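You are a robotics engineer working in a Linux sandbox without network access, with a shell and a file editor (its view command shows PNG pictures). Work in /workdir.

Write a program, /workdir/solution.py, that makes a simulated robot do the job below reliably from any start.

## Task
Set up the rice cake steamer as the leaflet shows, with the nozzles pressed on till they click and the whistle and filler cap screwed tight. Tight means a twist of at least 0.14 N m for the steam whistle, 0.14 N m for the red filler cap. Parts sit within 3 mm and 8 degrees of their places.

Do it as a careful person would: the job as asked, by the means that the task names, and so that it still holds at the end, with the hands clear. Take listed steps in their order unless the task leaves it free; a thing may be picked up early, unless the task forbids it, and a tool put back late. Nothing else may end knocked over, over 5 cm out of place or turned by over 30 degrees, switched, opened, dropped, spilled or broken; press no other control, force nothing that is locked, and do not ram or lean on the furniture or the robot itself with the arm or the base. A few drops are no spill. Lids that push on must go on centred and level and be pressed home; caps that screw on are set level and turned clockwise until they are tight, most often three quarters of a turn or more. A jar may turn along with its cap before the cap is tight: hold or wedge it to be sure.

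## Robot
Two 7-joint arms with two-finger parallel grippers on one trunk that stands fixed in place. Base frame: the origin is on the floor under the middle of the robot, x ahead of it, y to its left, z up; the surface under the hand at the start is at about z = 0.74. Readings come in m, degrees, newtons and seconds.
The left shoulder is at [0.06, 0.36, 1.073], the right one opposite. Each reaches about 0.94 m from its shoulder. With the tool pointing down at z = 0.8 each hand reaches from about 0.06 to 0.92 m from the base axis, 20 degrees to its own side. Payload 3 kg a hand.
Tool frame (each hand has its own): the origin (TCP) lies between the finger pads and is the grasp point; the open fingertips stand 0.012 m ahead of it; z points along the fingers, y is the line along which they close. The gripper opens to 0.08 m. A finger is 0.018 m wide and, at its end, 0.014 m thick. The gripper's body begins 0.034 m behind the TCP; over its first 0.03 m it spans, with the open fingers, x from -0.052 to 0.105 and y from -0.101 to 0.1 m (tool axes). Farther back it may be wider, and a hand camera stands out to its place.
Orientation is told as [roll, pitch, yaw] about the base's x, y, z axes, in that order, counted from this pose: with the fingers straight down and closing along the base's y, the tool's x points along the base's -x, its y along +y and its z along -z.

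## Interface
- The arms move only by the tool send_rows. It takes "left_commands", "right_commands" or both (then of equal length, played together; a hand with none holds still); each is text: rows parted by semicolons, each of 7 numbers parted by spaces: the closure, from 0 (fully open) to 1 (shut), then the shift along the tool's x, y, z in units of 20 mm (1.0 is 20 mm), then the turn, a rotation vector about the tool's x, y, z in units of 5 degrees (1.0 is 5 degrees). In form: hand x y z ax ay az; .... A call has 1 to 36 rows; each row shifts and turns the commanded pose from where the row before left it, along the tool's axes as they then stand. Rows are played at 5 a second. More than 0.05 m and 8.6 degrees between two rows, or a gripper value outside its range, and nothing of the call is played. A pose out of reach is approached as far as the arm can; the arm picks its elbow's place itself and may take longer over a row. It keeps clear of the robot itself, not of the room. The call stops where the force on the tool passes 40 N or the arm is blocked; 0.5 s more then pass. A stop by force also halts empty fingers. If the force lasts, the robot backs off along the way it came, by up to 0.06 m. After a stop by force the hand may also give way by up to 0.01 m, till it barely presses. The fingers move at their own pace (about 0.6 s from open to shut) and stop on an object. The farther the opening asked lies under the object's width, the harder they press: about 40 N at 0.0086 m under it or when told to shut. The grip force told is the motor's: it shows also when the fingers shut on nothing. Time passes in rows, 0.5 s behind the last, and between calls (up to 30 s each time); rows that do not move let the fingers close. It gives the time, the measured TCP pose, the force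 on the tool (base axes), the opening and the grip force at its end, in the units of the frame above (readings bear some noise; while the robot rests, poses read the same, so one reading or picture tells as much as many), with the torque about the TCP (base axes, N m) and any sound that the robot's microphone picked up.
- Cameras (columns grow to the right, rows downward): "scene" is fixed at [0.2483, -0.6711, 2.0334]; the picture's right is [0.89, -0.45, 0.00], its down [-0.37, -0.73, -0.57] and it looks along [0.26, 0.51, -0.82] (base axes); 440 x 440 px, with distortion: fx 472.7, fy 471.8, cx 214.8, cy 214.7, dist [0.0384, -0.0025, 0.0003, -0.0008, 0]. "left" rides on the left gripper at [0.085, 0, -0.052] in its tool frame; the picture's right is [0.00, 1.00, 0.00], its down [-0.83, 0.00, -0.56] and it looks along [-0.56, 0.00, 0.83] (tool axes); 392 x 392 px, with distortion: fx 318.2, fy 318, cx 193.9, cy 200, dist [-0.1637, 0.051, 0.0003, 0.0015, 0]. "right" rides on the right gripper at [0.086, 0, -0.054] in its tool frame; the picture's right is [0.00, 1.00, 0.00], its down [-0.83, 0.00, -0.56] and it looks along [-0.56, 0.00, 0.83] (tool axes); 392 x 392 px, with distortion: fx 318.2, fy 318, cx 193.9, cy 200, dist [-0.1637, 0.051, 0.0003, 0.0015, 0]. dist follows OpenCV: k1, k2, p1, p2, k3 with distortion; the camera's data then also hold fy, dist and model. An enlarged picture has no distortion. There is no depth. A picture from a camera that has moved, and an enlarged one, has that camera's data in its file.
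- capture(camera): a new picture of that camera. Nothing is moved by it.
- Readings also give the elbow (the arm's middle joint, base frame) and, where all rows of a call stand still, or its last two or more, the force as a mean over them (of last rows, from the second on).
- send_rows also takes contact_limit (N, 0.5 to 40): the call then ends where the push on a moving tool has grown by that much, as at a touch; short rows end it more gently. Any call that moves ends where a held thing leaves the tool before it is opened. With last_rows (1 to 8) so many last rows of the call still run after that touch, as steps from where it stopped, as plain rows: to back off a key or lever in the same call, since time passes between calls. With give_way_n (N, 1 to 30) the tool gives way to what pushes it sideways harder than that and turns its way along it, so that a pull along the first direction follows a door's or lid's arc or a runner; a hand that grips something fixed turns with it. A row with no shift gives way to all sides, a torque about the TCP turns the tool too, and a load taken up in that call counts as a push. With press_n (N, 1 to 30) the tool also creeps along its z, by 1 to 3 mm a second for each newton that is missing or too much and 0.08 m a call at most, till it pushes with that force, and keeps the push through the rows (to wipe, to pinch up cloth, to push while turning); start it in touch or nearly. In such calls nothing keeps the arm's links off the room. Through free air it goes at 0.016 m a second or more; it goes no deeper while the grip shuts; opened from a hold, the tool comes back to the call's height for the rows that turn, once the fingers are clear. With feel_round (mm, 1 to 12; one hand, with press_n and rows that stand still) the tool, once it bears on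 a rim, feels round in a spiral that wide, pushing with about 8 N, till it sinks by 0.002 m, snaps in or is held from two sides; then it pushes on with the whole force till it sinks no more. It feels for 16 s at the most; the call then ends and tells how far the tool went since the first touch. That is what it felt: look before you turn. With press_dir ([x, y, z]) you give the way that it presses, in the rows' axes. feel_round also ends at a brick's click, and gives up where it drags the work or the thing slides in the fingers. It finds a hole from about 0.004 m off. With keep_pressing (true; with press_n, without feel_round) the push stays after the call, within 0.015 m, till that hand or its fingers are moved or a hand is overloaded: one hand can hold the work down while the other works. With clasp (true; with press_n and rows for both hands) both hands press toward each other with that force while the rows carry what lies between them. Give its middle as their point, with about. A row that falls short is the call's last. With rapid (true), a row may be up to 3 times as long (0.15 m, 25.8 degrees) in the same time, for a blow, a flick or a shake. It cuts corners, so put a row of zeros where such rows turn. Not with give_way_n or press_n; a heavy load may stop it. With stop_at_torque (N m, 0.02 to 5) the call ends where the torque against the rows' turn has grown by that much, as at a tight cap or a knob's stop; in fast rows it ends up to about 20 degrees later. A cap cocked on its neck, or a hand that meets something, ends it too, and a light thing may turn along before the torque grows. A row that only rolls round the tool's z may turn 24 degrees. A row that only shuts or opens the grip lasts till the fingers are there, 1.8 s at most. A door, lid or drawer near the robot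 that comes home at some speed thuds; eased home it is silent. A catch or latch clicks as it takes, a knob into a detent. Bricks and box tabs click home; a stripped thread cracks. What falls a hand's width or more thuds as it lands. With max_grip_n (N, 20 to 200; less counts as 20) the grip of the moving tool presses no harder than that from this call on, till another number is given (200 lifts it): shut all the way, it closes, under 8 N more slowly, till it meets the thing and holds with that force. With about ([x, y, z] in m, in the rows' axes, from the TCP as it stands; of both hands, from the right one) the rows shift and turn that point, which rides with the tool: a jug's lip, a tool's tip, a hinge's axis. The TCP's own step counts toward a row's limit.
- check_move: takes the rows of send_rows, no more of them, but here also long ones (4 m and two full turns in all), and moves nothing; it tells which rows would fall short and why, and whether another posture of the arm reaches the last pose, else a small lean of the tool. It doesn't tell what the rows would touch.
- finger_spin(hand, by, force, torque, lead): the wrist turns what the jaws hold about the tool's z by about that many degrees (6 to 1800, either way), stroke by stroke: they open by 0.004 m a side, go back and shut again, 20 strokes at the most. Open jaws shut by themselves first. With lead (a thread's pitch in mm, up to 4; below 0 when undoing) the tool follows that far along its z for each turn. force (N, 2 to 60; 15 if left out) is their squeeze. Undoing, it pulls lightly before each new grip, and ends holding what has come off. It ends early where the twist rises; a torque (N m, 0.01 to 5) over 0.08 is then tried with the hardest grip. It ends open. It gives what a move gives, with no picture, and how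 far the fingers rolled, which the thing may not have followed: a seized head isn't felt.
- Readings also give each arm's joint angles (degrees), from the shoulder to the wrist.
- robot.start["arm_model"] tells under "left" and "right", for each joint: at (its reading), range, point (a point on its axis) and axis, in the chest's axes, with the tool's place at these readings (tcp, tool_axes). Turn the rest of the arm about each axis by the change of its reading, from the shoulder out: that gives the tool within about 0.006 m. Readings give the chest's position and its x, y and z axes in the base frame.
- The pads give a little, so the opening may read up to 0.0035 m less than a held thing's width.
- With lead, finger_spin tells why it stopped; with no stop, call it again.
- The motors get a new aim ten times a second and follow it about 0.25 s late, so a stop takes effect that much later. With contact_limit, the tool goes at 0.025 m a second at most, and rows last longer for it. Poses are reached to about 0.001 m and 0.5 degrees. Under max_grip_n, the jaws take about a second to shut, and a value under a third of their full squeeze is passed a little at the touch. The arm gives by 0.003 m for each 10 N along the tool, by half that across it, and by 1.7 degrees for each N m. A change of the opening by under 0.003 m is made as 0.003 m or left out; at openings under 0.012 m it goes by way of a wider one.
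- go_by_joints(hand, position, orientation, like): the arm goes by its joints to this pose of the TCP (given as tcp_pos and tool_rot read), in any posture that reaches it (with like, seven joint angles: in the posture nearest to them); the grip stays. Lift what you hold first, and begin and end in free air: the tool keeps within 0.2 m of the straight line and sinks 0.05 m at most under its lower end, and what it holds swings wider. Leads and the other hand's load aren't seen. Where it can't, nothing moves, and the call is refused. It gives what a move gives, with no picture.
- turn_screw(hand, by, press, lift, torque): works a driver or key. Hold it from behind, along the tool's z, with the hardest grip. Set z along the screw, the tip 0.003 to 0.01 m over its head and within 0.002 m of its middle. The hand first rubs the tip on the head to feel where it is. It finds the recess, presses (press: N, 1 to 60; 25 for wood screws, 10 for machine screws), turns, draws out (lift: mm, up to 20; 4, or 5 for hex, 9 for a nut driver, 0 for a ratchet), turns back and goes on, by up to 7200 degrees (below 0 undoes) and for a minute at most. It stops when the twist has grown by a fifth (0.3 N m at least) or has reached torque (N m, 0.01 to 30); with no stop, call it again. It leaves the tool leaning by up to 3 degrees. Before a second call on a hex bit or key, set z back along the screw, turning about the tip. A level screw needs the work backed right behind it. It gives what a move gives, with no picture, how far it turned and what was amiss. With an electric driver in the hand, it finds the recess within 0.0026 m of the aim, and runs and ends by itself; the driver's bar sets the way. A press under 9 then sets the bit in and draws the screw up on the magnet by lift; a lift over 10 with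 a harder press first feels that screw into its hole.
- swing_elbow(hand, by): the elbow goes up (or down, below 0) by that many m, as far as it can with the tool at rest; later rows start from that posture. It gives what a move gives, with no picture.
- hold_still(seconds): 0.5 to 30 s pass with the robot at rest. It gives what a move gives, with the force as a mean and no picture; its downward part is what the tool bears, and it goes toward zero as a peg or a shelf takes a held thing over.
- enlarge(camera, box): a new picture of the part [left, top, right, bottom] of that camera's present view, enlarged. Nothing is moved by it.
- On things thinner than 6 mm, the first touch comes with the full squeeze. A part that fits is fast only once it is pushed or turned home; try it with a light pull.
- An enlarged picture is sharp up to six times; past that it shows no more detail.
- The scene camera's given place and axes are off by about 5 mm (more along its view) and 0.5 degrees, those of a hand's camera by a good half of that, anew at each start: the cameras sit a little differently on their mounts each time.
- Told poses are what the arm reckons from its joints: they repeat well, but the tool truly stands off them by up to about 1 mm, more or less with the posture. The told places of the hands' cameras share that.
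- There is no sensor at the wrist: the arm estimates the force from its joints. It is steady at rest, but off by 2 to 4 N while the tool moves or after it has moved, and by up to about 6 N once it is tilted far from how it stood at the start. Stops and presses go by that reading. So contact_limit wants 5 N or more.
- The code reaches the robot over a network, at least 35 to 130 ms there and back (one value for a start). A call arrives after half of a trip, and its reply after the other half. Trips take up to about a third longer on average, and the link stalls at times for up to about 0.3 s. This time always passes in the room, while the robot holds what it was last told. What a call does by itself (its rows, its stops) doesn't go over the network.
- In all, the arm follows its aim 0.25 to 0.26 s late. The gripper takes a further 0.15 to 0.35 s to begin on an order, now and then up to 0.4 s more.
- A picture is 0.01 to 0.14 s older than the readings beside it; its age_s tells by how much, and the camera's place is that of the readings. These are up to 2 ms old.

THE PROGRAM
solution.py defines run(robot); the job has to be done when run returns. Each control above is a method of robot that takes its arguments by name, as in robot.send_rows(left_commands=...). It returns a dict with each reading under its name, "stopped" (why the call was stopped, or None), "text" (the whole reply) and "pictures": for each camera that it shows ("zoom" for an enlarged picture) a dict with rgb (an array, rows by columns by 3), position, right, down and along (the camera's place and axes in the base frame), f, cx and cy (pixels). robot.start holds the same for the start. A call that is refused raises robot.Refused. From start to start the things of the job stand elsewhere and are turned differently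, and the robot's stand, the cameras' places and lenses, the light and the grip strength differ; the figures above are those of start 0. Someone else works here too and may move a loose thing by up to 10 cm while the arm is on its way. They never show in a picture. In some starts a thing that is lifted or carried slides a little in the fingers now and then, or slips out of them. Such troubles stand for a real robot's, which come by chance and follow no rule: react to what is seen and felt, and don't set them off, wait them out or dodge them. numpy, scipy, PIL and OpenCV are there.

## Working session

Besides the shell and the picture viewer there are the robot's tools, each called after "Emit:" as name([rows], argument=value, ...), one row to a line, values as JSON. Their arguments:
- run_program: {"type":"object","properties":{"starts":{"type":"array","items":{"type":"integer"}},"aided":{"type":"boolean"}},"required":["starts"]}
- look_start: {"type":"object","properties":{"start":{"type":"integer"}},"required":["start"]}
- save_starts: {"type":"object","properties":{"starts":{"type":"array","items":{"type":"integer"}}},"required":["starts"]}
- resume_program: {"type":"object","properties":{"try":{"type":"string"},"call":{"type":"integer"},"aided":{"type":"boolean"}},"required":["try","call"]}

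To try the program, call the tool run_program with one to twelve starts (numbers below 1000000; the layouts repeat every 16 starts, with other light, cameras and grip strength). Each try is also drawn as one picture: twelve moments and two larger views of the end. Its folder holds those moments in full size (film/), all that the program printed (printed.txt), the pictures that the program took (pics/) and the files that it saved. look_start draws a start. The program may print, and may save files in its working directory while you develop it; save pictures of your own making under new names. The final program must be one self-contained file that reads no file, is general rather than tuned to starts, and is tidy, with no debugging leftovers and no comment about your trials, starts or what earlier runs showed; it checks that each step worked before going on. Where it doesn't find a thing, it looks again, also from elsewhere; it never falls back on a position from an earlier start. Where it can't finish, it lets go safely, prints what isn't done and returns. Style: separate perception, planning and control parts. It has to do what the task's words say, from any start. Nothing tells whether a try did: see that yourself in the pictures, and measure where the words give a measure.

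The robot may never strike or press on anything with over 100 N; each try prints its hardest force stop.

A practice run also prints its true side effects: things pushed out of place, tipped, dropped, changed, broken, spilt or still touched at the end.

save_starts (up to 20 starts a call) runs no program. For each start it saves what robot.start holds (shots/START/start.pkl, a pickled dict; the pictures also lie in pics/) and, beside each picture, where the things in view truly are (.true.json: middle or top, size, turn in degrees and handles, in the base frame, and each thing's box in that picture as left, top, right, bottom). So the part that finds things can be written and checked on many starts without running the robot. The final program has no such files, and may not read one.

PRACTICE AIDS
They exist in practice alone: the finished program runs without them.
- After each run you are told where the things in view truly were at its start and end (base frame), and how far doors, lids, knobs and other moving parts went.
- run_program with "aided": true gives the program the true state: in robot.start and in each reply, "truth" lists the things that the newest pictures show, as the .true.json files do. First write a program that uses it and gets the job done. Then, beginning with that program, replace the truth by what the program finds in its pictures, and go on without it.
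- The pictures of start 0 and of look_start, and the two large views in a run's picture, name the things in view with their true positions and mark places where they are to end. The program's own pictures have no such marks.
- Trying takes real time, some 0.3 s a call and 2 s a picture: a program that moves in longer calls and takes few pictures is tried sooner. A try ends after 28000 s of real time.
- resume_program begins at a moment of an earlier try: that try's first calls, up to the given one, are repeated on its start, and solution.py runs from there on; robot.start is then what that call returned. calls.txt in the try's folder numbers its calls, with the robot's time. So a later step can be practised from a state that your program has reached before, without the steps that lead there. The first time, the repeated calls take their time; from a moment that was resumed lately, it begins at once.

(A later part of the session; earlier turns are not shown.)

```bash
cd /workdir && cat src/55_work.py
```

```text
class Worker:
    """What the two arms can do with things. One works while the other waits, and the scene is kept up to date."""
    TIGHT = 0.17        # N m; a fifth more than is asked, as the torque reading is noisy
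    PRESS = 30          # N; more than any nozzle takes to click

    def __init__(self, robot):
        self.arms = {side: Arm(robot, side) for side in PARKED}
        self.scene = Scene()
        self.planner = Planner({side: arm.chain for side, arm in self.arms.items()}, self.scene)
        self.arm = self.arms['left']            # the one that works
        self.held, self.grasp = None, None
        self.venture = np.eye(4)                # the tool's pose at the grasp or the goal that was last made for
        self.turned = collections.Counter()     # how far each part on a thread has been screwed down

    # Getting about

    def move(self, pose):
        """Takes the working hand, with what it holds, over all things to the pose."""
        arm, points = self.arm, hand_points(round(self.arm.width, 3))
        if self.scene.table is None:
            return arm.go(pose)
        if self.held:
            points = np.vstack([points, transform(self.grasp.hold, self.held.kind.shape.surface(6 * MM))])
        arm.travel(route(arm.chain, self.planner.relief(self.held), arm.aim, pose, points, 0.03 if self.held else 0.045))

    def park(self):
        self.move(PARKED[self.arm.side])
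        self.arm.straighten()

    def use(self, side):
        if side != self.arm.side and length(self.arm.aim[:3, 3] - PARKED[self.arm.side][:3, 3]) > 0.01:
            self.park()
        self.arm = self.arms[side]

    # Looking

    def survey(self):
        """Finds all things anew. If some do not show, it looks again from other places."""
        views = []
        for side in sorted(self.arms, key=lambda side: side != self.arm.side):
            self.use(side)
            self.park()
        for lookouts in LOOKOUTS, OTHER_LOOKOUTS:
            for side, arm in self.arms.items():
                arm.opening = FULL_OPENING
                for lookout in lookouts[side]:
                    arm.go(lookout, 0.045)
                    if arm.mount is NOMINAL_MOUNT:
                        arm.calibrate()
                    views.append(arm.look_around())
                arm.go(PARKED[side], 0.045)
                arm.straighten()
            self.scene.survey(views)
            if self.scene.mounted and not self.review():
                self.scene.survey(views)
            if not self.scene.missing():
                return

    def look_from(self, side, pose):
        self.use(side)
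        self.move(pose)
        self.arm.straighten()
        return self.arm.look_around()

    def review(self):
        """Looks from above at the seats on which parts may sit loosely. Tells whether they are as it was noted."""
        scene, noted = self.scene, set(self.scene.mounted)
        side, pose = self.planner.over_steamer()
        self.arms[side].opening = FULL_OPENING
        scene.move(scene.the(LID), self.sight(scene.the(LID), [self.look_from(side, pose)]))
        for step in STEPS[1:]:
            kind, seat = step
            if not scene.ready(*step) or scene.covered(*step) or scene.done(step) and kind.fixing != 'set':
                continue
            expected = Thing(kind, shift(z=kind.travel * MM) @ scene.place(*step))
            view, others = self.arm.look_at(expected.body), bodies(scene.steamer(), scene.mounted.get(step))
            if Trace(*expected.body, view, others).share > 0.5:
                thing = scene.mounted.pop(step, expected)
                if is_seated(expected, view, others):
                    scene.mount(thing, seat, kind.fixing == 'set')
        self.park()
        return noted == set(scene.mounted)

    def inspect(self, transfer, wary):
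        """Brings the places of a thing and its neighbours up to date. If wary, any change counts as a trouble."""
        gone = self.scene.refresh(self.look_from(transfer.grasp.side, self.planner.vantage(transfer.grasp)))
        if gone and wary:
            raise Trouble(f'the {gone[0].kind.name} is not where it was')

    def sight(self, thing, views, search=4 * MM):
        """Brings a thing's place up to date from close views."""
        fit = locate(thing, views, bodies(self.scene.things, thing), search)
        if fit.support < 0.6 or fit.count < 20:
            raise Trouble(f'the {thing.kind.name} is not where it was')
        return fit.pose

    def sight_boiler(self, transfer):
        """Measures the boiler's place with the hand posed as it will be with the lid, which then hides it."""
        boiler, side = self.scene.the(BOILER), transfer.grasp.side
        tool = transfer.goals[0] @ inverse(transfer.grasp.hold)
        views = [self.look_from(side, shift(*along * boiler.pose[:2, 0], 0.07) @ tool) for along in (0.09, 0, -0.09)]
        boiler.pose = self.sight(boiler, views, 8 * MM)

    def look_at_held(self, *also):
        """Measures how the thing lies in the hand. Gives the view, which takes in the other bodies, too."""
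        arm, thing = self.arm, self.held
        if abs(arm.width - self.grasp.width + MM) > 4 * MM:
            raise Trouble(f'the {thing.kind.name} has slipped in the fingers')
        thing.pose = arm.pose @ self.grasp.hold
        view = arm.look_around() if thing.kind is LID else arm.look_at(thing.body, *also)
        fit = locate_held(thing, view, arm.pose, bodies(self.scene.things, thing))
        if fit.support < 0.45:
            raise Trouble(f'the {thing.kind.name} lies askew in the fingers')
        thing.pose, self.grasp = fit.pose, replace(self.grasp, hold=inverse(arm.pose) @ fit.pose)
        return view

    # Taking and setting down

    def reach_round(self, thing, grasp):
        """Brings the open fingers round the thing, keeping an eye on it."""
        self.use(grasp.side)
        self.venture = grasp.tool
        arm, point = self.arm, transform(inverse(thing.pose), grasp.tool[:3, 3])

        def tool():
            return shift(*transform(thing.pose, point)[:2] - grasp.tool[:2, 3]) @ grasp.tool

        self.move(shift(z=0.06) @ grasp.tool)
        arm.set_jaws(grasp.opening)
        above = arm.look_at(thing.body)
        thing.pose = self.sight(thing, [above], 8 * MM)
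        if is_reversed(thing, above):
            thing.pose = thing.flipped
            raise Replan(f'the {thing.kind.name} is the other way round')
        arm.go(shift(z=0.04) @ tool())
        if not arm.feel(tool()) and arm.pose[2, 3] > grasp.tool[2, 3] + 3 * MM:
            raise Trouble(f'the hand met something over the {thing.kind.name}')
        close = arm.look_at(thing.body)
        self.sight(thing, [close])
        thing.pose = self.sight(thing, [above, close])
        arm.feel(tool())

    def take(self, thing, grasp):
        self.reach_round(thing, grasp)
        self.arm.shut()
        if abs(self.arm.width - grasp.width + MM) > 4 * MM:
            raise Trouble(f'the fingers did not shut on the {thing.kind.name} as they should')

    def pick_up(self, transfer):
        self.take(transfer.thing, transfer.grasp)
        self.held, self.grasp = transfer.thing, transfer.grasp
        self.arm.go(shift(z=0.03) @ self.arm.aim, 0.01)
        self.look_at_held()

    def let_go(self):
        """Opens the fingers and draws them off upward."""
        arm = self.arm
        if arm.opening < arm.width - 2 * MM:
            arm.set_jaws(arm.width + PLAY + MM)
        self.held = None
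        arm.go(shift(z=0.06) @ arm.aim, 0.02)

    def set_down(self):
        """Sets the held thing on a free place of the table."""
        arm, thing = self.arm, self.held
        transfer = self.planner.laying_down(thing, self.grasp)
        if not transfer.thing:
            raise Trouble(f'there is no place to set the {thing.kind.name} down')
        goal = transfer.goals[0]
        self.venture = goal @ inverse(self.grasp.hold)
        self.move(shift(z=0.025) @ self.venture)
        with contextlib.suppress(Trouble):
            self.look_at_held()
        arm.feel(shift(z=0.015) @ goal @ inverse(self.grasp.hold))
        arm.feel(shift(z=-0.01) @ goal @ inverse(self.grasp.hold), limit=6)
        thing.pose = come_to_rest(thing.kind, goal)
        self.let_go()

    def slide(self, transfer):
        """Slides the steamer over the table by the lid's knob."""
        lid, way = transfer.thing, shift(*(transfer.goals[0] - transfer.thing.pose)[:3, 3])
        self.take(lid, transfer.grasp)
        self.arm.go(way @ self.arm.aim, 3 * MM)
        self.scene.move(lid, way @ lid.pose)
        self.let_go()

    # Mounting

    def aim_at(self, seat):
        """Holds the part over its seat. Gives the part's pose on the seat, as it is seen from there."""
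        thing, kind, scene = self.held, self.held.kind, self.scene
        bearer = scene.bearer(kind, seat)
        for _ in range(3):
            hold, transfer = self.grasp.hold, self.planner.mounting(thing, self.grasp, seat)
            if transfer.cost == np.inf:
                break
            goal = transfer.goals[0]
            self.venture = tool = goal @ inverse(hold)
            self.move(shift(*-0.05 * tool[:2, 2], (kind.sinks + 35) * MM) @ tool)
            view = self.look_at_held((kind.shape, goal))
            if length(difference(self.grasp.hold, hold)[3:]) < np.radians(3):
                hidden = kind is LID or len(Trace(*bearer.body, view, bodies(scene.things, bearer)).points) < 30
                return goal if hidden else self.sight(bearer, [view], 6 * MM) @ inverse(bearer.pose) @ goal
        raise Trouble(f'the {kind.name} cannot be set in as it is held')

    def insert(self, goal):
        """Lowers the held part till it bears. Tells whether it has gone into its place, not onto the rim of that."""
        arm, kind = self.arm, self.held.kind
        home = goal @ inverse(self.grasp.hold)

        def height():
            return (arm.pose - home)[2, 3] / MM

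        arm.go(shift(z=(kind.sinks + 25) * MM) @ home, 0.01)
        for level, limit in (kind.sinks + 12, 8), (kind.sinks + 4, 8), (-6, 6):
            if not arm.feel(shift(z=level * MM) @ home, limit):
                break
        if kind.travel + 2.5 < height() < kind.sinks + 4:
            arm.press(9, 3)
        if kind.enters < height() < kind.sinks + 4:
            arm.press(9, feel_round=4)
        return -5 < height() < kind.enters

    def press_home(self, home):
        """Presses the held nozzle on. Tells whether it clicked, or else stays down with the tool at that height."""
        for options in {}, {'feel_round': 3}:
            if not self.clicked():
                self.arm.press(self.PRESS, 2, **options)
        return self.clicked() or self.arm.pose[2, 3] < home + 1.5 * MM

    def clicked(self):
        return any('snap' in sound or 'click' in sound for sound in self.arm.heard)

    def mount(self, seat):
        """Sets the held part on its seat, and looks whether it has stayed there."""
        arm, thing, kind = self.arm, self.held, self.held.kind
        for _ in range(1 if kind is LID else 3):
            goal = self.aim_at(seat)
            arm.heard.clear()
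            if self.insert(goal):
                break
            self.planner.shunned.append(self.venture)
            arm.go(shift(z=0.03) @ arm.aim, 0.01)
        else:
            raise Trouble(f'the {kind.name} does not go into its place')
        home = goal @ inverse(self.grasp.hold)
        fast = kind.fixing == 'set' or kind.fixing == 'press' and self.press_home(home[2, 3])
        thing.pose = shift(*(arm.pose - home)[:2, 3], 0 if fast else kind.travel * MM) @ goal
        self.let_go()
        if kind is LID:
            self.check_lid(thing, seat)
        elif not self.clicked():
            self.check_seat(thing)
        self.scene.mount(thing, seat, fast)

    def check_lid(self, lid, seat):
        seen, place = self.sight(lid, [self.arm.look_around()]), self.scene.place(LID, seat)
        if length((seen - place)[:3, 3]) > 4 * MM:
            raise Trouble('the lid does not sit where it should')
        lid.pose = shift(*seen[:2, 3], place[2, 3]) @ turn(Z, heading(seen[:3, 0]))

    def check_seat(self, thing):
        if not is_seated(thing, self.arm.look_at(thing.body), bodies(self.scene.things, thing)):
            raise Trouble(f'the {thing.kind.name} does not sit where it should')

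    def fasten(self, thing, seat):
        """Presses or screws on a part that sits loosely on its seat, and looks where that has left the steamer."""
        kind, scene, travel = thing.kind, self.scene, thing.kind.travel * MM
        thing.pose = shift(z=travel) @ scene.place(kind, seat)
        grasp = self.planner.grasp_in_place(kind, thing.pose, self.planner.relief(thing))
        if not grasp:
            raise Trouble(f'no hand can get at the {kind.name} on its seat')
        self.reach_round(thing, grasp)
        self.arm.heard.clear()
        if kind.fixing == 'press':
            self.arm.shut()
        fast = self.press_home(grasp.tool[2, 3] - travel) if kind.fixing == 'press' else self.screw_tight(thing)
        self.let_go()
        if not fast:
            raise Trouble(f'the {kind.name} has not gone fast')
        scene.move(scene.the(LID), self.sight(scene.the(LID), [self.arm.look_around()], 8 * MM))
        thing.pose = scene.place(kind, seat)
        self.check_seat(thing)
        scene.mount(thing, seat, fast)

    def screw_tight(self, thing):
        """Runs the part between the open fingers down its thread. Tells whether it then bears the twist asked.

        A part that jams before half of its way is cocked, and is backed off again.
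        """
        arm, kind = self.arm, thing.kind
        start = shift(*(thing.pose - arm.aim)[:2, 3]) @ arm.aim
        arm.feel(start)
        for _ in range(6):
            rolled, stiff = arm.spin(1440, force=15, torque=0.2, lead=kind.pitch)
            self.turned[thing] += rolled
            cocked = stiff and self.turned[thing] < 180 * kind.travel / kind.pitch
            if cocked:
                arm.spin(-self.turned.pop(thing) - 120, force=40, lead=-kind.pitch)
            arm.feel(shift(*start[:3, 3] - arm.aim[:3, 3] - 3 * MM * Z * (not cocked)) @ arm.aim)
            if stiff and not cocked and self.twist_borne(kind) > self.TIGHT:
                return True
        return False

    def twist_borne(self, kind):
        """The torque (N m) that the part bears, in a grip that slips before it could strip the thread."""
        arm = self.arm
        idle = np.mean(arm.twist(4))
        arm.shut(0.85 / (kind.grips[0][1] * MM))
        torque = np.mean(arm.twist(12, enough=idle + 0.28)[-5:]) - idle
        arm.set_jaws(arm.width + PLAY + MM)
        return torque
```

```bash
cd /workdir && cat src/00_head.py src/40_reach.py src/50_arm.py src/60_job.py
```

```text
"""Sets up the rice cake steamer as its leaflet shows.

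The order is: lid on the boiler, filler cap, whistle, four nozzles, four strainers, four moulds, pusher.

The file has five parts: models (what the things look like), perception (where they are), planning
(how a hand can take and set them), control (moving the arms) and the job that ties these together.
Poses are 4 x 4 matrices in the base frame, lengths are metres and angles degrees unless noted.
"""
import collections
import contextlib
import functools
import itertools
from dataclasses import dataclass, replace

import cv2
import numpy as np
from scipy.ndimage import find_objects, maximum_filter1d
from scipy.spatial.transform import Rotation

MM = 0.001
X, Y, Z = np.eye(3)


def shift(x=0.0, y=0.0, z=0.0):
    pose = np.eye(4)
    pose[:3, 3] = x, y, z
    return pose


def turn(axis, degrees):
    pose = np.eye(4)
    pose[:3, :3] = cv2.Rodrigues(np.radians(degrees) * np.asarray(axis, float))[0]
    return pose


def inverse(pose):
    return np.linalg.inv(pose)


def transform(pose, points):
    return np.asarray(points) @ pose[:3, :3].T + pose[:3, 3]


def length(vectors):
    return np.linalg.norm(vectors, axis=-1)


def unit(vectors):
    return vectors / np.maximum(length(vectors), 1e-12)[..., None]


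def heading(vector):
    return np.degrees(np.arctan2(vector[1], vector[0]))


def angle_between(a, b):
    return np.degrees(np.arccos(np.clip(np.dot(unit(a), unit(b)), -1, 1)))


def tilt_of(pose):
    return angle_between(pose[:3, 2], Z)


def wrap(degrees):
    return (degrees + 180) % 360 - 180


def nudged(pose, change):
    """The pose shifted by change[:3] and turned about its own origin by the rotation vector change[3:]."""
    result = pose.copy()
    result[:3, :3] = Rotation.from_rotvec(change[3:]).as_matrix() @ pose[:3, :3]
    result[:3, 3] += change[:3]
    return result


def difference(pose, start):
    """The change that nudges start onto pose."""
    spin = Rotation.from_matrix(pose[:3, :3] @ start[:3, :3].T).as_rotvec()
    return np.r_[pose[:3, 3] - start[:3, 3], spin]


def disc(radius):
    return cv2.getStructuringElement(cv2.MORPH_ELLIPSE, (2 * int(radius) + 1,) * 2)
# ======================================================================================================
# Planning
# ======================================================================================================

class Chain:
    """The kinematics of one arm."""
    EASY_POSTURE = np.array([0, 20, 0, 115, 0, 45, 0.0])

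    def __init__(self, start, side):
        model = start['arm_model'][side]
        chest, tool = shift(*start['chest position']), shift(*model['tcp'])
        chest[:3, :3], tool[:3, :3] = np.transpose(start['chest axes']), np.transpose(model['tool_axes'])
        self.tool = chest @ tool
        self.points = transform(chest, model['point'])
        self.axes = unit(np.array(model['axis']) @ chest[:3, :3].T)
        self.zero = np.array(model['at'])
        self.low, self.high = np.transpose(model['range'])
        self.shoulder = self.points[0]
        self.sense = -np.sign(self.axes[0, 2])

    def forward(self, angles):
        """For rows of joint angles: the tool's poses, and the joints' places and axes."""
        frames = np.tile(np.eye(4), (len(angles), 1, 1))
        step, points, axes = frames.copy(), [], []
        for point, axis, angle in zip(self.points, self.axes, np.radians(angles - self.zero).T):
            points.append(frames[:, :3, :3] @ point + frames[:, :3, 3])
            axes.append(frames[:, :3, :3] @ axis)
            step[:, :3, :3] = Rotation.from_rotvec(angle[:, None] * axis).as_matrix()
            step[:, :3, 3] = point - step[:, :3, :3] @ point
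            frames = frames @ step
        return frames @ self.tool, np.stack(points, 1), np.stack(axes, 1)

    def lean_and_yaw(self, pose):
        """The tool's lean from straight down (a rotation vector), and its yaw within the wrist's travel."""
        lean = unit(np.cross(-Z, pose[:3, 2])) * np.radians(angle_between(-Z, pose[:3, 2]))
        yaw = heading(-Rotation.from_rotvec(-lean).apply(pose[:3, 0]))
        middle = heading(pose[:3, 3] - self.shoulder) + self.sense * (self.low[6] + self.high[6]) / 2
        return lean, middle + wrap(yaw - middle)

    def postures(self, poses):
        """For each pose: the joint angles that reach it with the elbow up (nan if none do), and the middles of the
        balls that then cover the wrist and the forearm, which bulges toward the other arm."""
        easy = np.tile(self.EASY_POSTURE, (len(poses), 1))
        for row, pose in zip(easy, poses):
            bearing = heading(pose[:3, 3] - self.shoulder)
            row[[0, 6]] = self.sense * np.array([-bearing, self.lean_and_yaw(pose)[1] - bearing])
        angles = easy.copy()
        for _ in range(18):
            tools, points, axes = self.forward(angles)
            spin = Rotation.from_matrix(poses[:, :3, :3] @ tools[:, :3, :3].transpose(0, 2, 1)).as_rotvec()
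            error = np.c_[poses[:, :3, 3] - tools[:, :3, 3], 0.3 * spin]
            slopes = np.concatenate([np.cross(axes, tools[:, None, :3, 3] - points), 0.3 * axes], 2)
            normal = slopes.transpose(0, 2, 1) @ slopes + (1e-4 + 0.02 * length(error))[:, None, None] * np.eye(6)
            step = np.degrees(slopes @ np.linalg.solve(normal, error[..., None]))[..., 0]
            angles += step / np.maximum(1, np.abs(step).max(1, keepdims=True) / 25)
        angles[length(error) > 0.5 * MM] = np.nan
        elbow, wrist, bulge = points[:, 3], points[:, 4], -0.075 * self.sense * axes[:, 5]
        balls = [wrist + share * (elbow - wrist) + out * bulge for share in (0, 0.15, 0.3, 0.5) for out in (0, 1)]
        balls.append((wrist + tools[:, :3, 3] - 0.207 * tools[:, :3, 2]) / 2)
        return angles, np.stack(balls, 1)

    def between(self, start, end, step=0.045, turn_step=8.0):
        """Poses along a straight line, turning the way round that the wrist can follow."""
        (lean0, yaw0), (lean1, yaw1) = self.lean_and_yaw(start), self.lean_and_yaw(end)
        turned = abs(yaw1 - yaw0) + np.degrees(length(lean1 - lean0))
        count = 1 + int(max(length(end[:3, 3] - start[:3, 3]) / step, turned / turn_step))
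        return [nudged(turn(Z, yaw0 + s * (yaw1 - yaw0)) @ FINGERS_DOWN,
                       np.r_[start[:3, 3] + s * (end[:3, 3] - start[:3, 3]), lean0 + s * (lean1 - lean0)])
                for s in np.arange(1, count + 1) / count]


class Relief:
    """The heights of all that stands on the table. What lies over them can be reached from straight above."""
    CORNER, CELLS = np.array([-0.1, -1.0]), (1400, 2100)
    MARGINS = (1, 2, 4, 7, 12)      # mm of room to the side, as the cells are 1 mm wide

    def __init__(self, table, things):
        heights = np.full(self.CELLS, 1000, np.int16)
        cv2.fillConvexPoly(heights, self.polygon(table), 0)
        cv2.polylines(heights, [self.polygon(table)], True, 0, 260)
        heights[:int((table[:, 0].min() - self.CORNER[0]) / MM)] = 0
        hulls = [transform(thing.pose, hull) for thing in things for hull in thing.kind.shape.hulls]
        for hull in sorted(hulls, key=lambda hull: hull[:, 2].max()):
            cv2.fillConvexPoly(heights, self.polygon(hull), round((hull[:, 2].max() - TABLE_Z) / MM))
        self.table = table
        self.layers = [cv2.dilate(heights, disc(margin)) for margin in self.MARGINS]

    def polygon(self, points):
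        return cv2.convexHull(np.int32(np.rint((points[:, :2] - self.CORNER) / MM))[:, ::-1].copy())

    def height_over(self, points, layer=-1):
        cells = np.clip(np.rint((points[..., :2] - self.CORNER) / MM).astype(int), 0, np.subtract(self.CELLS, 1))
        return points[..., 2] - TABLE_Z - MM * self.layers[layer][cells[..., 0], cells[..., 1]]

    def room(self, points):
        """How many mm the points could go to any side without meeting something."""
        for layer in reversed(range(len(self.MARGINS))):
            points = points[self.height_over(points, layer) < 0]
            if not len(points):
                return self.MARGINS[layer]
        return 0

    def free_spots(self, chains, radius, count=5):
        """The best places on the table for a thing of that radius: roomy ones that both arms reach with ease."""
        free = np.uint8(self.layers[0][::10, ::10] == 0)
        free &= cv2.fillConvexPoly(np.zeros_like(free), self.polygon(self.table) // 10, 1)
        room = cv2.distanceTransform(free, cv2.DIST_L2, 5) * 10 * MM
        places = self.CORNER + np.stack(np.indices(room.shape), -1) * 10 * MM
        arms = sum(np.abs(length(places - chain.shoulder[:2]) - 0.53) < 0.2 for chain in chains)
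        worth = (np.minimum(room, radius + 0.1) + 0.1 * places[..., 0] + 0.08 * arms) * (arms > 0) * (room > 0.04)
        spots = []
        while len(spots) < count and worth.max() > 0:
            spots.append(places.reshape(-1, 2)[worth.argmax()])
            worth[length(places - spots[-1]) < 0.08] = 0
        return spots


@functools.lru_cache(maxsize=32)
def hand_points(opening):
    return np.vstack([Shape(boxes=finger_boxes(opening)).surface(3 * MM), GRIPPER_BODY.surface(9 * MM)])


def arm_points(balls):
    return np.vstack(balls[:, None] + WRIST_BALL)


def pose_costs(chains, relief, poses, openings):
    """How awkward it is for each arm (rows) to bring its hand down to each pose (columns); inf where it can't."""
    costs = np.full((len(chains), len(poses)), np.inf)
    rooms = [relief.room(transform(pose, points[::16])) and relief.room(transform(pose, points))
             for pose, points in zip(poses, map(hand_points, np.broadcast_to(openings, len(poses))))]
    clear = np.flatnonzero(rooms)
    for row, chain in zip(costs, chains) if len(clear) else ():
        for i, angles, balls in zip(clear, *chain.postures(np.array(poses)[clear])):
            spare = min(np.min(angles - chain.low), np.min(chain.high - angles), angles[3] - 25)
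            lean = angle_between(poses[i][:3, 2], -Z)
            if spare > 12 and balls[0, 0] > 0.18 and lean < 76:
                room = min(rooms[i], relief.room(arm_points(balls)))
                row[i] = 12 / room + 25 / spare + lean / 12 if room else np.inf
    return costs


def route(chain, relief, start, end, points, step=0.045):
    """Tool poses up from the start, over all that is between and down to the end, for a tool with these points."""
    across = [start, *chain.between(start, end, step / 3.1, 2.6)]
    needed = [pose[2, 3] + 0.025 - relief.height_over(np.vstack([transform(pose, points), arm_points(balls)])).min()
              for pose, balls in zip(across, chain.postures(np.array(across))[1])]
    needed = np.minimum(needed, TABLE_Z + 0.45)
    needed = np.maximum(maximum_filter1d(needed, 11, mode='nearest'), [pose[2, 3] for pose in across])
    heights = np.minimum(np.maximum.accumulate(needed), np.maximum.accumulate(needed[::-1])[::-1])
    raised = [shift(z=height - pose[2, 3]) @ pose for pose, height in zip(across, heights)]
    stops = [start, *raised[:-1:3], raised[-1], end]
    return [pose for a, b in zip(stops, stops[1:]) if not np.allclose(a, b) for pose in chain.between(a, b, step)]
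# ======================================================================================================
# Control
# ======================================================================================================

class Trouble(Exception):
    """A step has not worked out as it was planned."""


class Replan(Trouble):
    """A close look has corrected what the plan was made for."""


class Arm:
    """One arm with its gripper and its camera."""
    GIVE = 0.4 * MM     # how far the tool stays behind its aim for each newton that it pushes with

    def __init__(self, robot, side):
        self.robot, self.side = robot, side
        self.chain = Chain(robot.start, side)
        self.mount = NOMINAL_MOUNT
        self.heard = set()              # the sounds since this was last cleared
        self.read(robot.start)
        self.aim = self.pose            # the commanded pose, from which the next row starts
        self.opening = FULL_OPENING     # the commanded opening

    def read(self, reply):
        self.pose = shift(*reply[f'{self.side}_tcp_pos'])
        self.pose[:3, :3] = Rotation.from_euler('xyz', reply[f'{self.side}_tool_rot'], degrees=True).as_matrix()
        self.pose = self.pose @ FINGERS_DOWN
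        self.width = reply[f'{self.side}_gripper_width']
        self.force = np.array(reply[f'{self.side}_wrist_force'])
        self.moment = np.array(reply[f'{self.side}_moment'])
        self.roll = reply[f'{self.side}_joint angles'][6]
        self.stopped, self.text = reply['stopped'], reply['text']
        self.heard.update(line for line in self.text.splitlines() if line.startswith('heard'))
        if self.stopped:
            self.aim = self.pose

    def follow(self, poses, **options):
        """Plays one row for each pose. Tells whether they all ran without a stop."""
        for first in range(0, len(poses), 36):
            rows = []
            for pose in poses[first:first + 36]:
                step = difference(inverse(self.aim) @ pose, np.eye(4))
                rows.append([1 - self.opening / FULL_OPENING, *step[:3] / 0.02, *np.degrees(step[3:]) / 5])
                self.aim = pose
            text = '; '.join(' '.join(f'{value:.5f}' for value in row) for row in rows)
            self.read(self.robot.send_rows(**{f'{self.side}_commands': text}, **options))
            if self.stopped or 'leant on something' in self.text:
                return False
            if 'out of reach' not in self.text:
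                error = difference(self.pose, self.aim)
                self.aim = nudged(self.aim, error * np.clip(1 - 0.5 * MM / (length(error[:3]) + 1e-9), 0.25, 1))
        return True

    def travel(self, poses):
        """Goes through free air."""
        if poses and not self.follow([*poses, poses[-1]]):
            raise Trouble(f'the {self.side} arm did not get through ({self.stopped or "it touched something"})')
        if not np.allclose(difference(self.pose, self.aim), 0, atol=[8 * MM] * 3 + [0.08] * 3):
            raise Trouble(f'the {self.side} arm does not reach where it was sent')

    def go(self, pose, step=0.03):
        self.travel(self.chain.between(self.aim, pose, step))

    def feel(self, pose, limit=8, step=5 * MM):
        """Goes slowly and stops at a touch. Tells whether the tool got to the pose."""
        return self.follow([*self.chain.between(self.aim, pose, step, 3), pose], contact_limit=limit)

    def press(self, force, seconds=1.0, **options):
        """Pushes straight down, and eases off again."""
        down = [float(value) for value in -self.aim[2, :3]]
        self.follow([self.aim] * round(5 * seconds), press_n=force, press_dir=down, **options)
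        self.aim = shift(z=-self.GIVE * max(self.force[2], 0)) @ self.pose
        self.follow([self.pose] * 2)

    def straighten(self):
        """Brings the elbow back up, from where long moves let it wander."""
        like = self.chain.postures(self.aim[None])[0][0]
        if np.isfinite(like).all():
            orientation = Rotation.from_matrix((self.aim @ FINGERS_DOWN)[:3, :3]).as_euler('xyz', degrees=True)
            with contextlib.suppress(self.robot.Refused):
                self.read(self.robot.go_by_joints(hand=self.side, position=self.aim[:3, 3].tolist(),
                                                  orientation=orientation.tolist(), like=like.tolist()))

    def set_jaws(self, opening, **options):
        self.opening = min(opening, FULL_OPENING)
        aim = self.aim
        self.follow([aim, aim], **options)
        self.aim = aim

    def shut(self, force=200):
        self.set_jaws(0, max_grip_n=force)

    def twist(self, steps, enough=np.inf):
        """Rolls the tool clockwise in small steps. Gives the torque (N m) against each of them."""
        torques = []
        while len(torques) < steps and not (len(torques) > 3 and np.mean(torques[-4:]) > enough):
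            self.follow([self.aim @ turn(Z, 2.5)] * 2)
            torques.append(self.moment[2])
        return torques

    def spin(self, degrees, **options):
        """Turns what is between the fingers, stroke by stroke, and leaves the wrist with room to roll either way.

        Gives how far the fingers rolled, and whether the twist stopped them.
        """
        reply = self.robot.finger_spin(hand=self.side, by=degrees, **options)
        self.read(reply)
        self.aim = self.pose
        self.set_jaws(self.width + PLAY * (reply[f'{self.side}_gripper_force'] > 2))
        off_middle = self.roll - (self.chain.low[6] + self.chain.high[6]) / 2
        back = self.chain.sense * (off_middle - np.clip(off_middle, -90, 90))
        self.travel([self.aim @ turn(Z, angle) for angle in np.linspace(0, back, 2 + int(abs(back) / 8))])
        return abs(reply['fingers rolled']), 'twist' in (reply['stopped'] or '')

    def picture(self, box):
        box = [float(value) for value in np.clip(box, 0, PICTURE_SIZE)]
        return self.robot.enlarge(camera=self.side, box=box)['pictures']['zoom']

    def view(self, picture):
        return View(picture, self.pose @ self.mount, [(Shape(boxes=finger_boxes(self.width)), self.pose)])

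    def look_around(self):
        """The camera's whole view, at twice its plain sharpness."""
        halves = ((0, PICTURE_SIZE / 2 + 4), (PICTURE_SIZE / 2 - 4, PICTURE_SIZE))
        return self.view(stitched([self.picture((left, top, right, bottom))
                                   for left, right in halves for top, bottom in halves]))

    def look_at(self, *bodies, margin=12 * MM):
        """An enlarged view of the (shape, pose) bodies."""
        lens = self.robot.start['pictures'][self.side]
        back = inverse(self.pose @ self.mount)
        local = np.vstack([transform(back @ pose, shape.corners) for shape, pose in bodies])
        depths = np.maximum(local[:, 2:], 0.03)
        slopes = np.clip(np.vstack([local[:, :2] - margin, local[:, :2] + margin]) / np.tile(depths, (2, 1)), -0.7, 0.7)
        pixels = (lens['cx'], lens['cy']) + lens['f'] * slopes * (1 + lens['dist'][0] * slopes ** 2)
        half = np.clip(np.ptp(pixels, axis=0).max() / 2, PICTURE_SIZE / 12, PICTURE_SIZE / 2)
        middle = np.clip((pixels.min(0) + pixels.max(0)) / 2, half, PICTURE_SIZE - half)
        return self.view(self.picture([*middle - half, *middle + half]))

    def calibrate(self):
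        """Measures how the camera sits on the hand. Tells whether that worked."""
        self.set_jaws(FULL_OPENING)
        mount = camera_mount([self.picture(box) for box in PAD_BOXES], self.width)
        if mount is not None:
            self.mount = mount
        return mount is not None
# ======================================================================================================
# The job
# ======================================================================================================

class Job:
    """Goes through the leaflet's steps. After a trouble it frees the hands, takes stock and tries again."""
    TROUBLES_A_STEP = 6
    TRANSFERS_A_TRY = 8

    def __init__(self, robot):
        self.worker = Worker(robot)
        self.scene, self.planner = self.worker.scene, self.worker.planner
        self.troubles = {step: [] for step in STEPS}
        self.failures = (Trouble, robot.Refused)
        self.wary = False       # whether things may have been moved unseen since the last survey

    def next_step(self):
        """The first open step that has not been given up and whose part has something to go onto."""
        return next((step for step in STEPS if not self.scene.done(step) and self.scene.ready(*step)
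                     and len(self.troubles[step]) < self.TROUBLES_A_STEP), None)

    def choose(self, kind, seat):
        """The next transfer, planned on a close look at the thing that it takes."""
        if not self.scene.loose(kind):
            raise Trouble(f'no {kind.name} is to be seen')
        inspected = []
        while True:
            choices = [thing for thing in inspected if thing.kind is kind], self.scene.loose(kind)
            transfers = (self.planner.next_transfer(things, seat) for things in choices if things)
            transfer = next((transfer for transfer in transfers if transfer.thing), None)
            if not transfer:
                raise Trouble(f'no hand can get at the {kind.name}')
            if transfer.thing in inspected:
                return transfer
            self.worker.inspect(transfer, self.wary)
            inspected.append(transfer.thing)

    def carry_out(self, transfer, seat):
        worker = self.worker
        if transfer.ending == 'slide':
            worker.slide(transfer)
        elif transfer.ending == 'set down':
            worker.pick_up(transfer)
            worker.set_down()
        else:
            if transfer.thing.kind is LID:
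                worker.sight_boiler(transfer)
            worker.pick_up(transfer)
            worker.mount(seat)

    def bring(self, kind, seat):
        for _ in range(self.TRANSFERS_A_TRY):
            transfer = self.choose(kind, seat)
            self.wary = True
            with contextlib.suppress(Replan):
                self.carry_out(transfer, seat)
            if (kind, seat) in self.scene.mounted:
                return
        raise Trouble(f'the {kind.name} cannot be taken so that it goes in')

    def do(self, kind, seat):
        if any(big in self.scene.missing() for big in BIG_THINGS):
            raise Trouble('the steamer and what stands by it are not all to be seen')
        if (kind, seat) not in self.scene.mounted:
            self.bring(kind, seat)
        if not self.scene.done((kind, seat)):
            self.worker.fasten(self.scene.mounted[kind, seat], seat)

    def free_hands(self):
        worker = self.worker
        for _ in range(2):
            with contextlib.suppress(*self.failures):
                if worker.held and worker.arm.width > 3 * MM:
                    worker.set_down()
        try:
            worker.let_go()
        except self.failures:
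            worker.arm.straighten()

    def take_stock(self):
        self.wary = False
        for _ in range(3):
            try:
                return self.worker.survey()
            except self.failures:
                self.free_hands()

    def run(self):
        self.take_stock()
        while step := self.next_step():
            try:
                self.do(*step)
                if not self.next_step() and not self.worker.review():
                    raise Trouble('not all parts are as they were left')
            except self.failures as trouble:
                print(f'Trouble with the {step[0].name}: {trouble}.')
                self.troubles[step].append(trouble)
                self.planner.shunned.append(self.worker.venture)
                self.free_hands()
                self.take_stock()

    def report(self):
        undone = [step for step in STEPS if not self.scene.done(step)]
        for kind, seat in undone:
            number = f' {kind.seats.index(seat) + 1}' if len(kind.seats) > 1 else ''
            print(f'Not done: {kind.name}{number} ({(self.troubles[kind, seat] or ["its base is missing"])[-1]}).')
        if not undone:
            print('The steamer is set up.')


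def run(robot):
    job = Job(robot)
    job.run()
    job.report()
```

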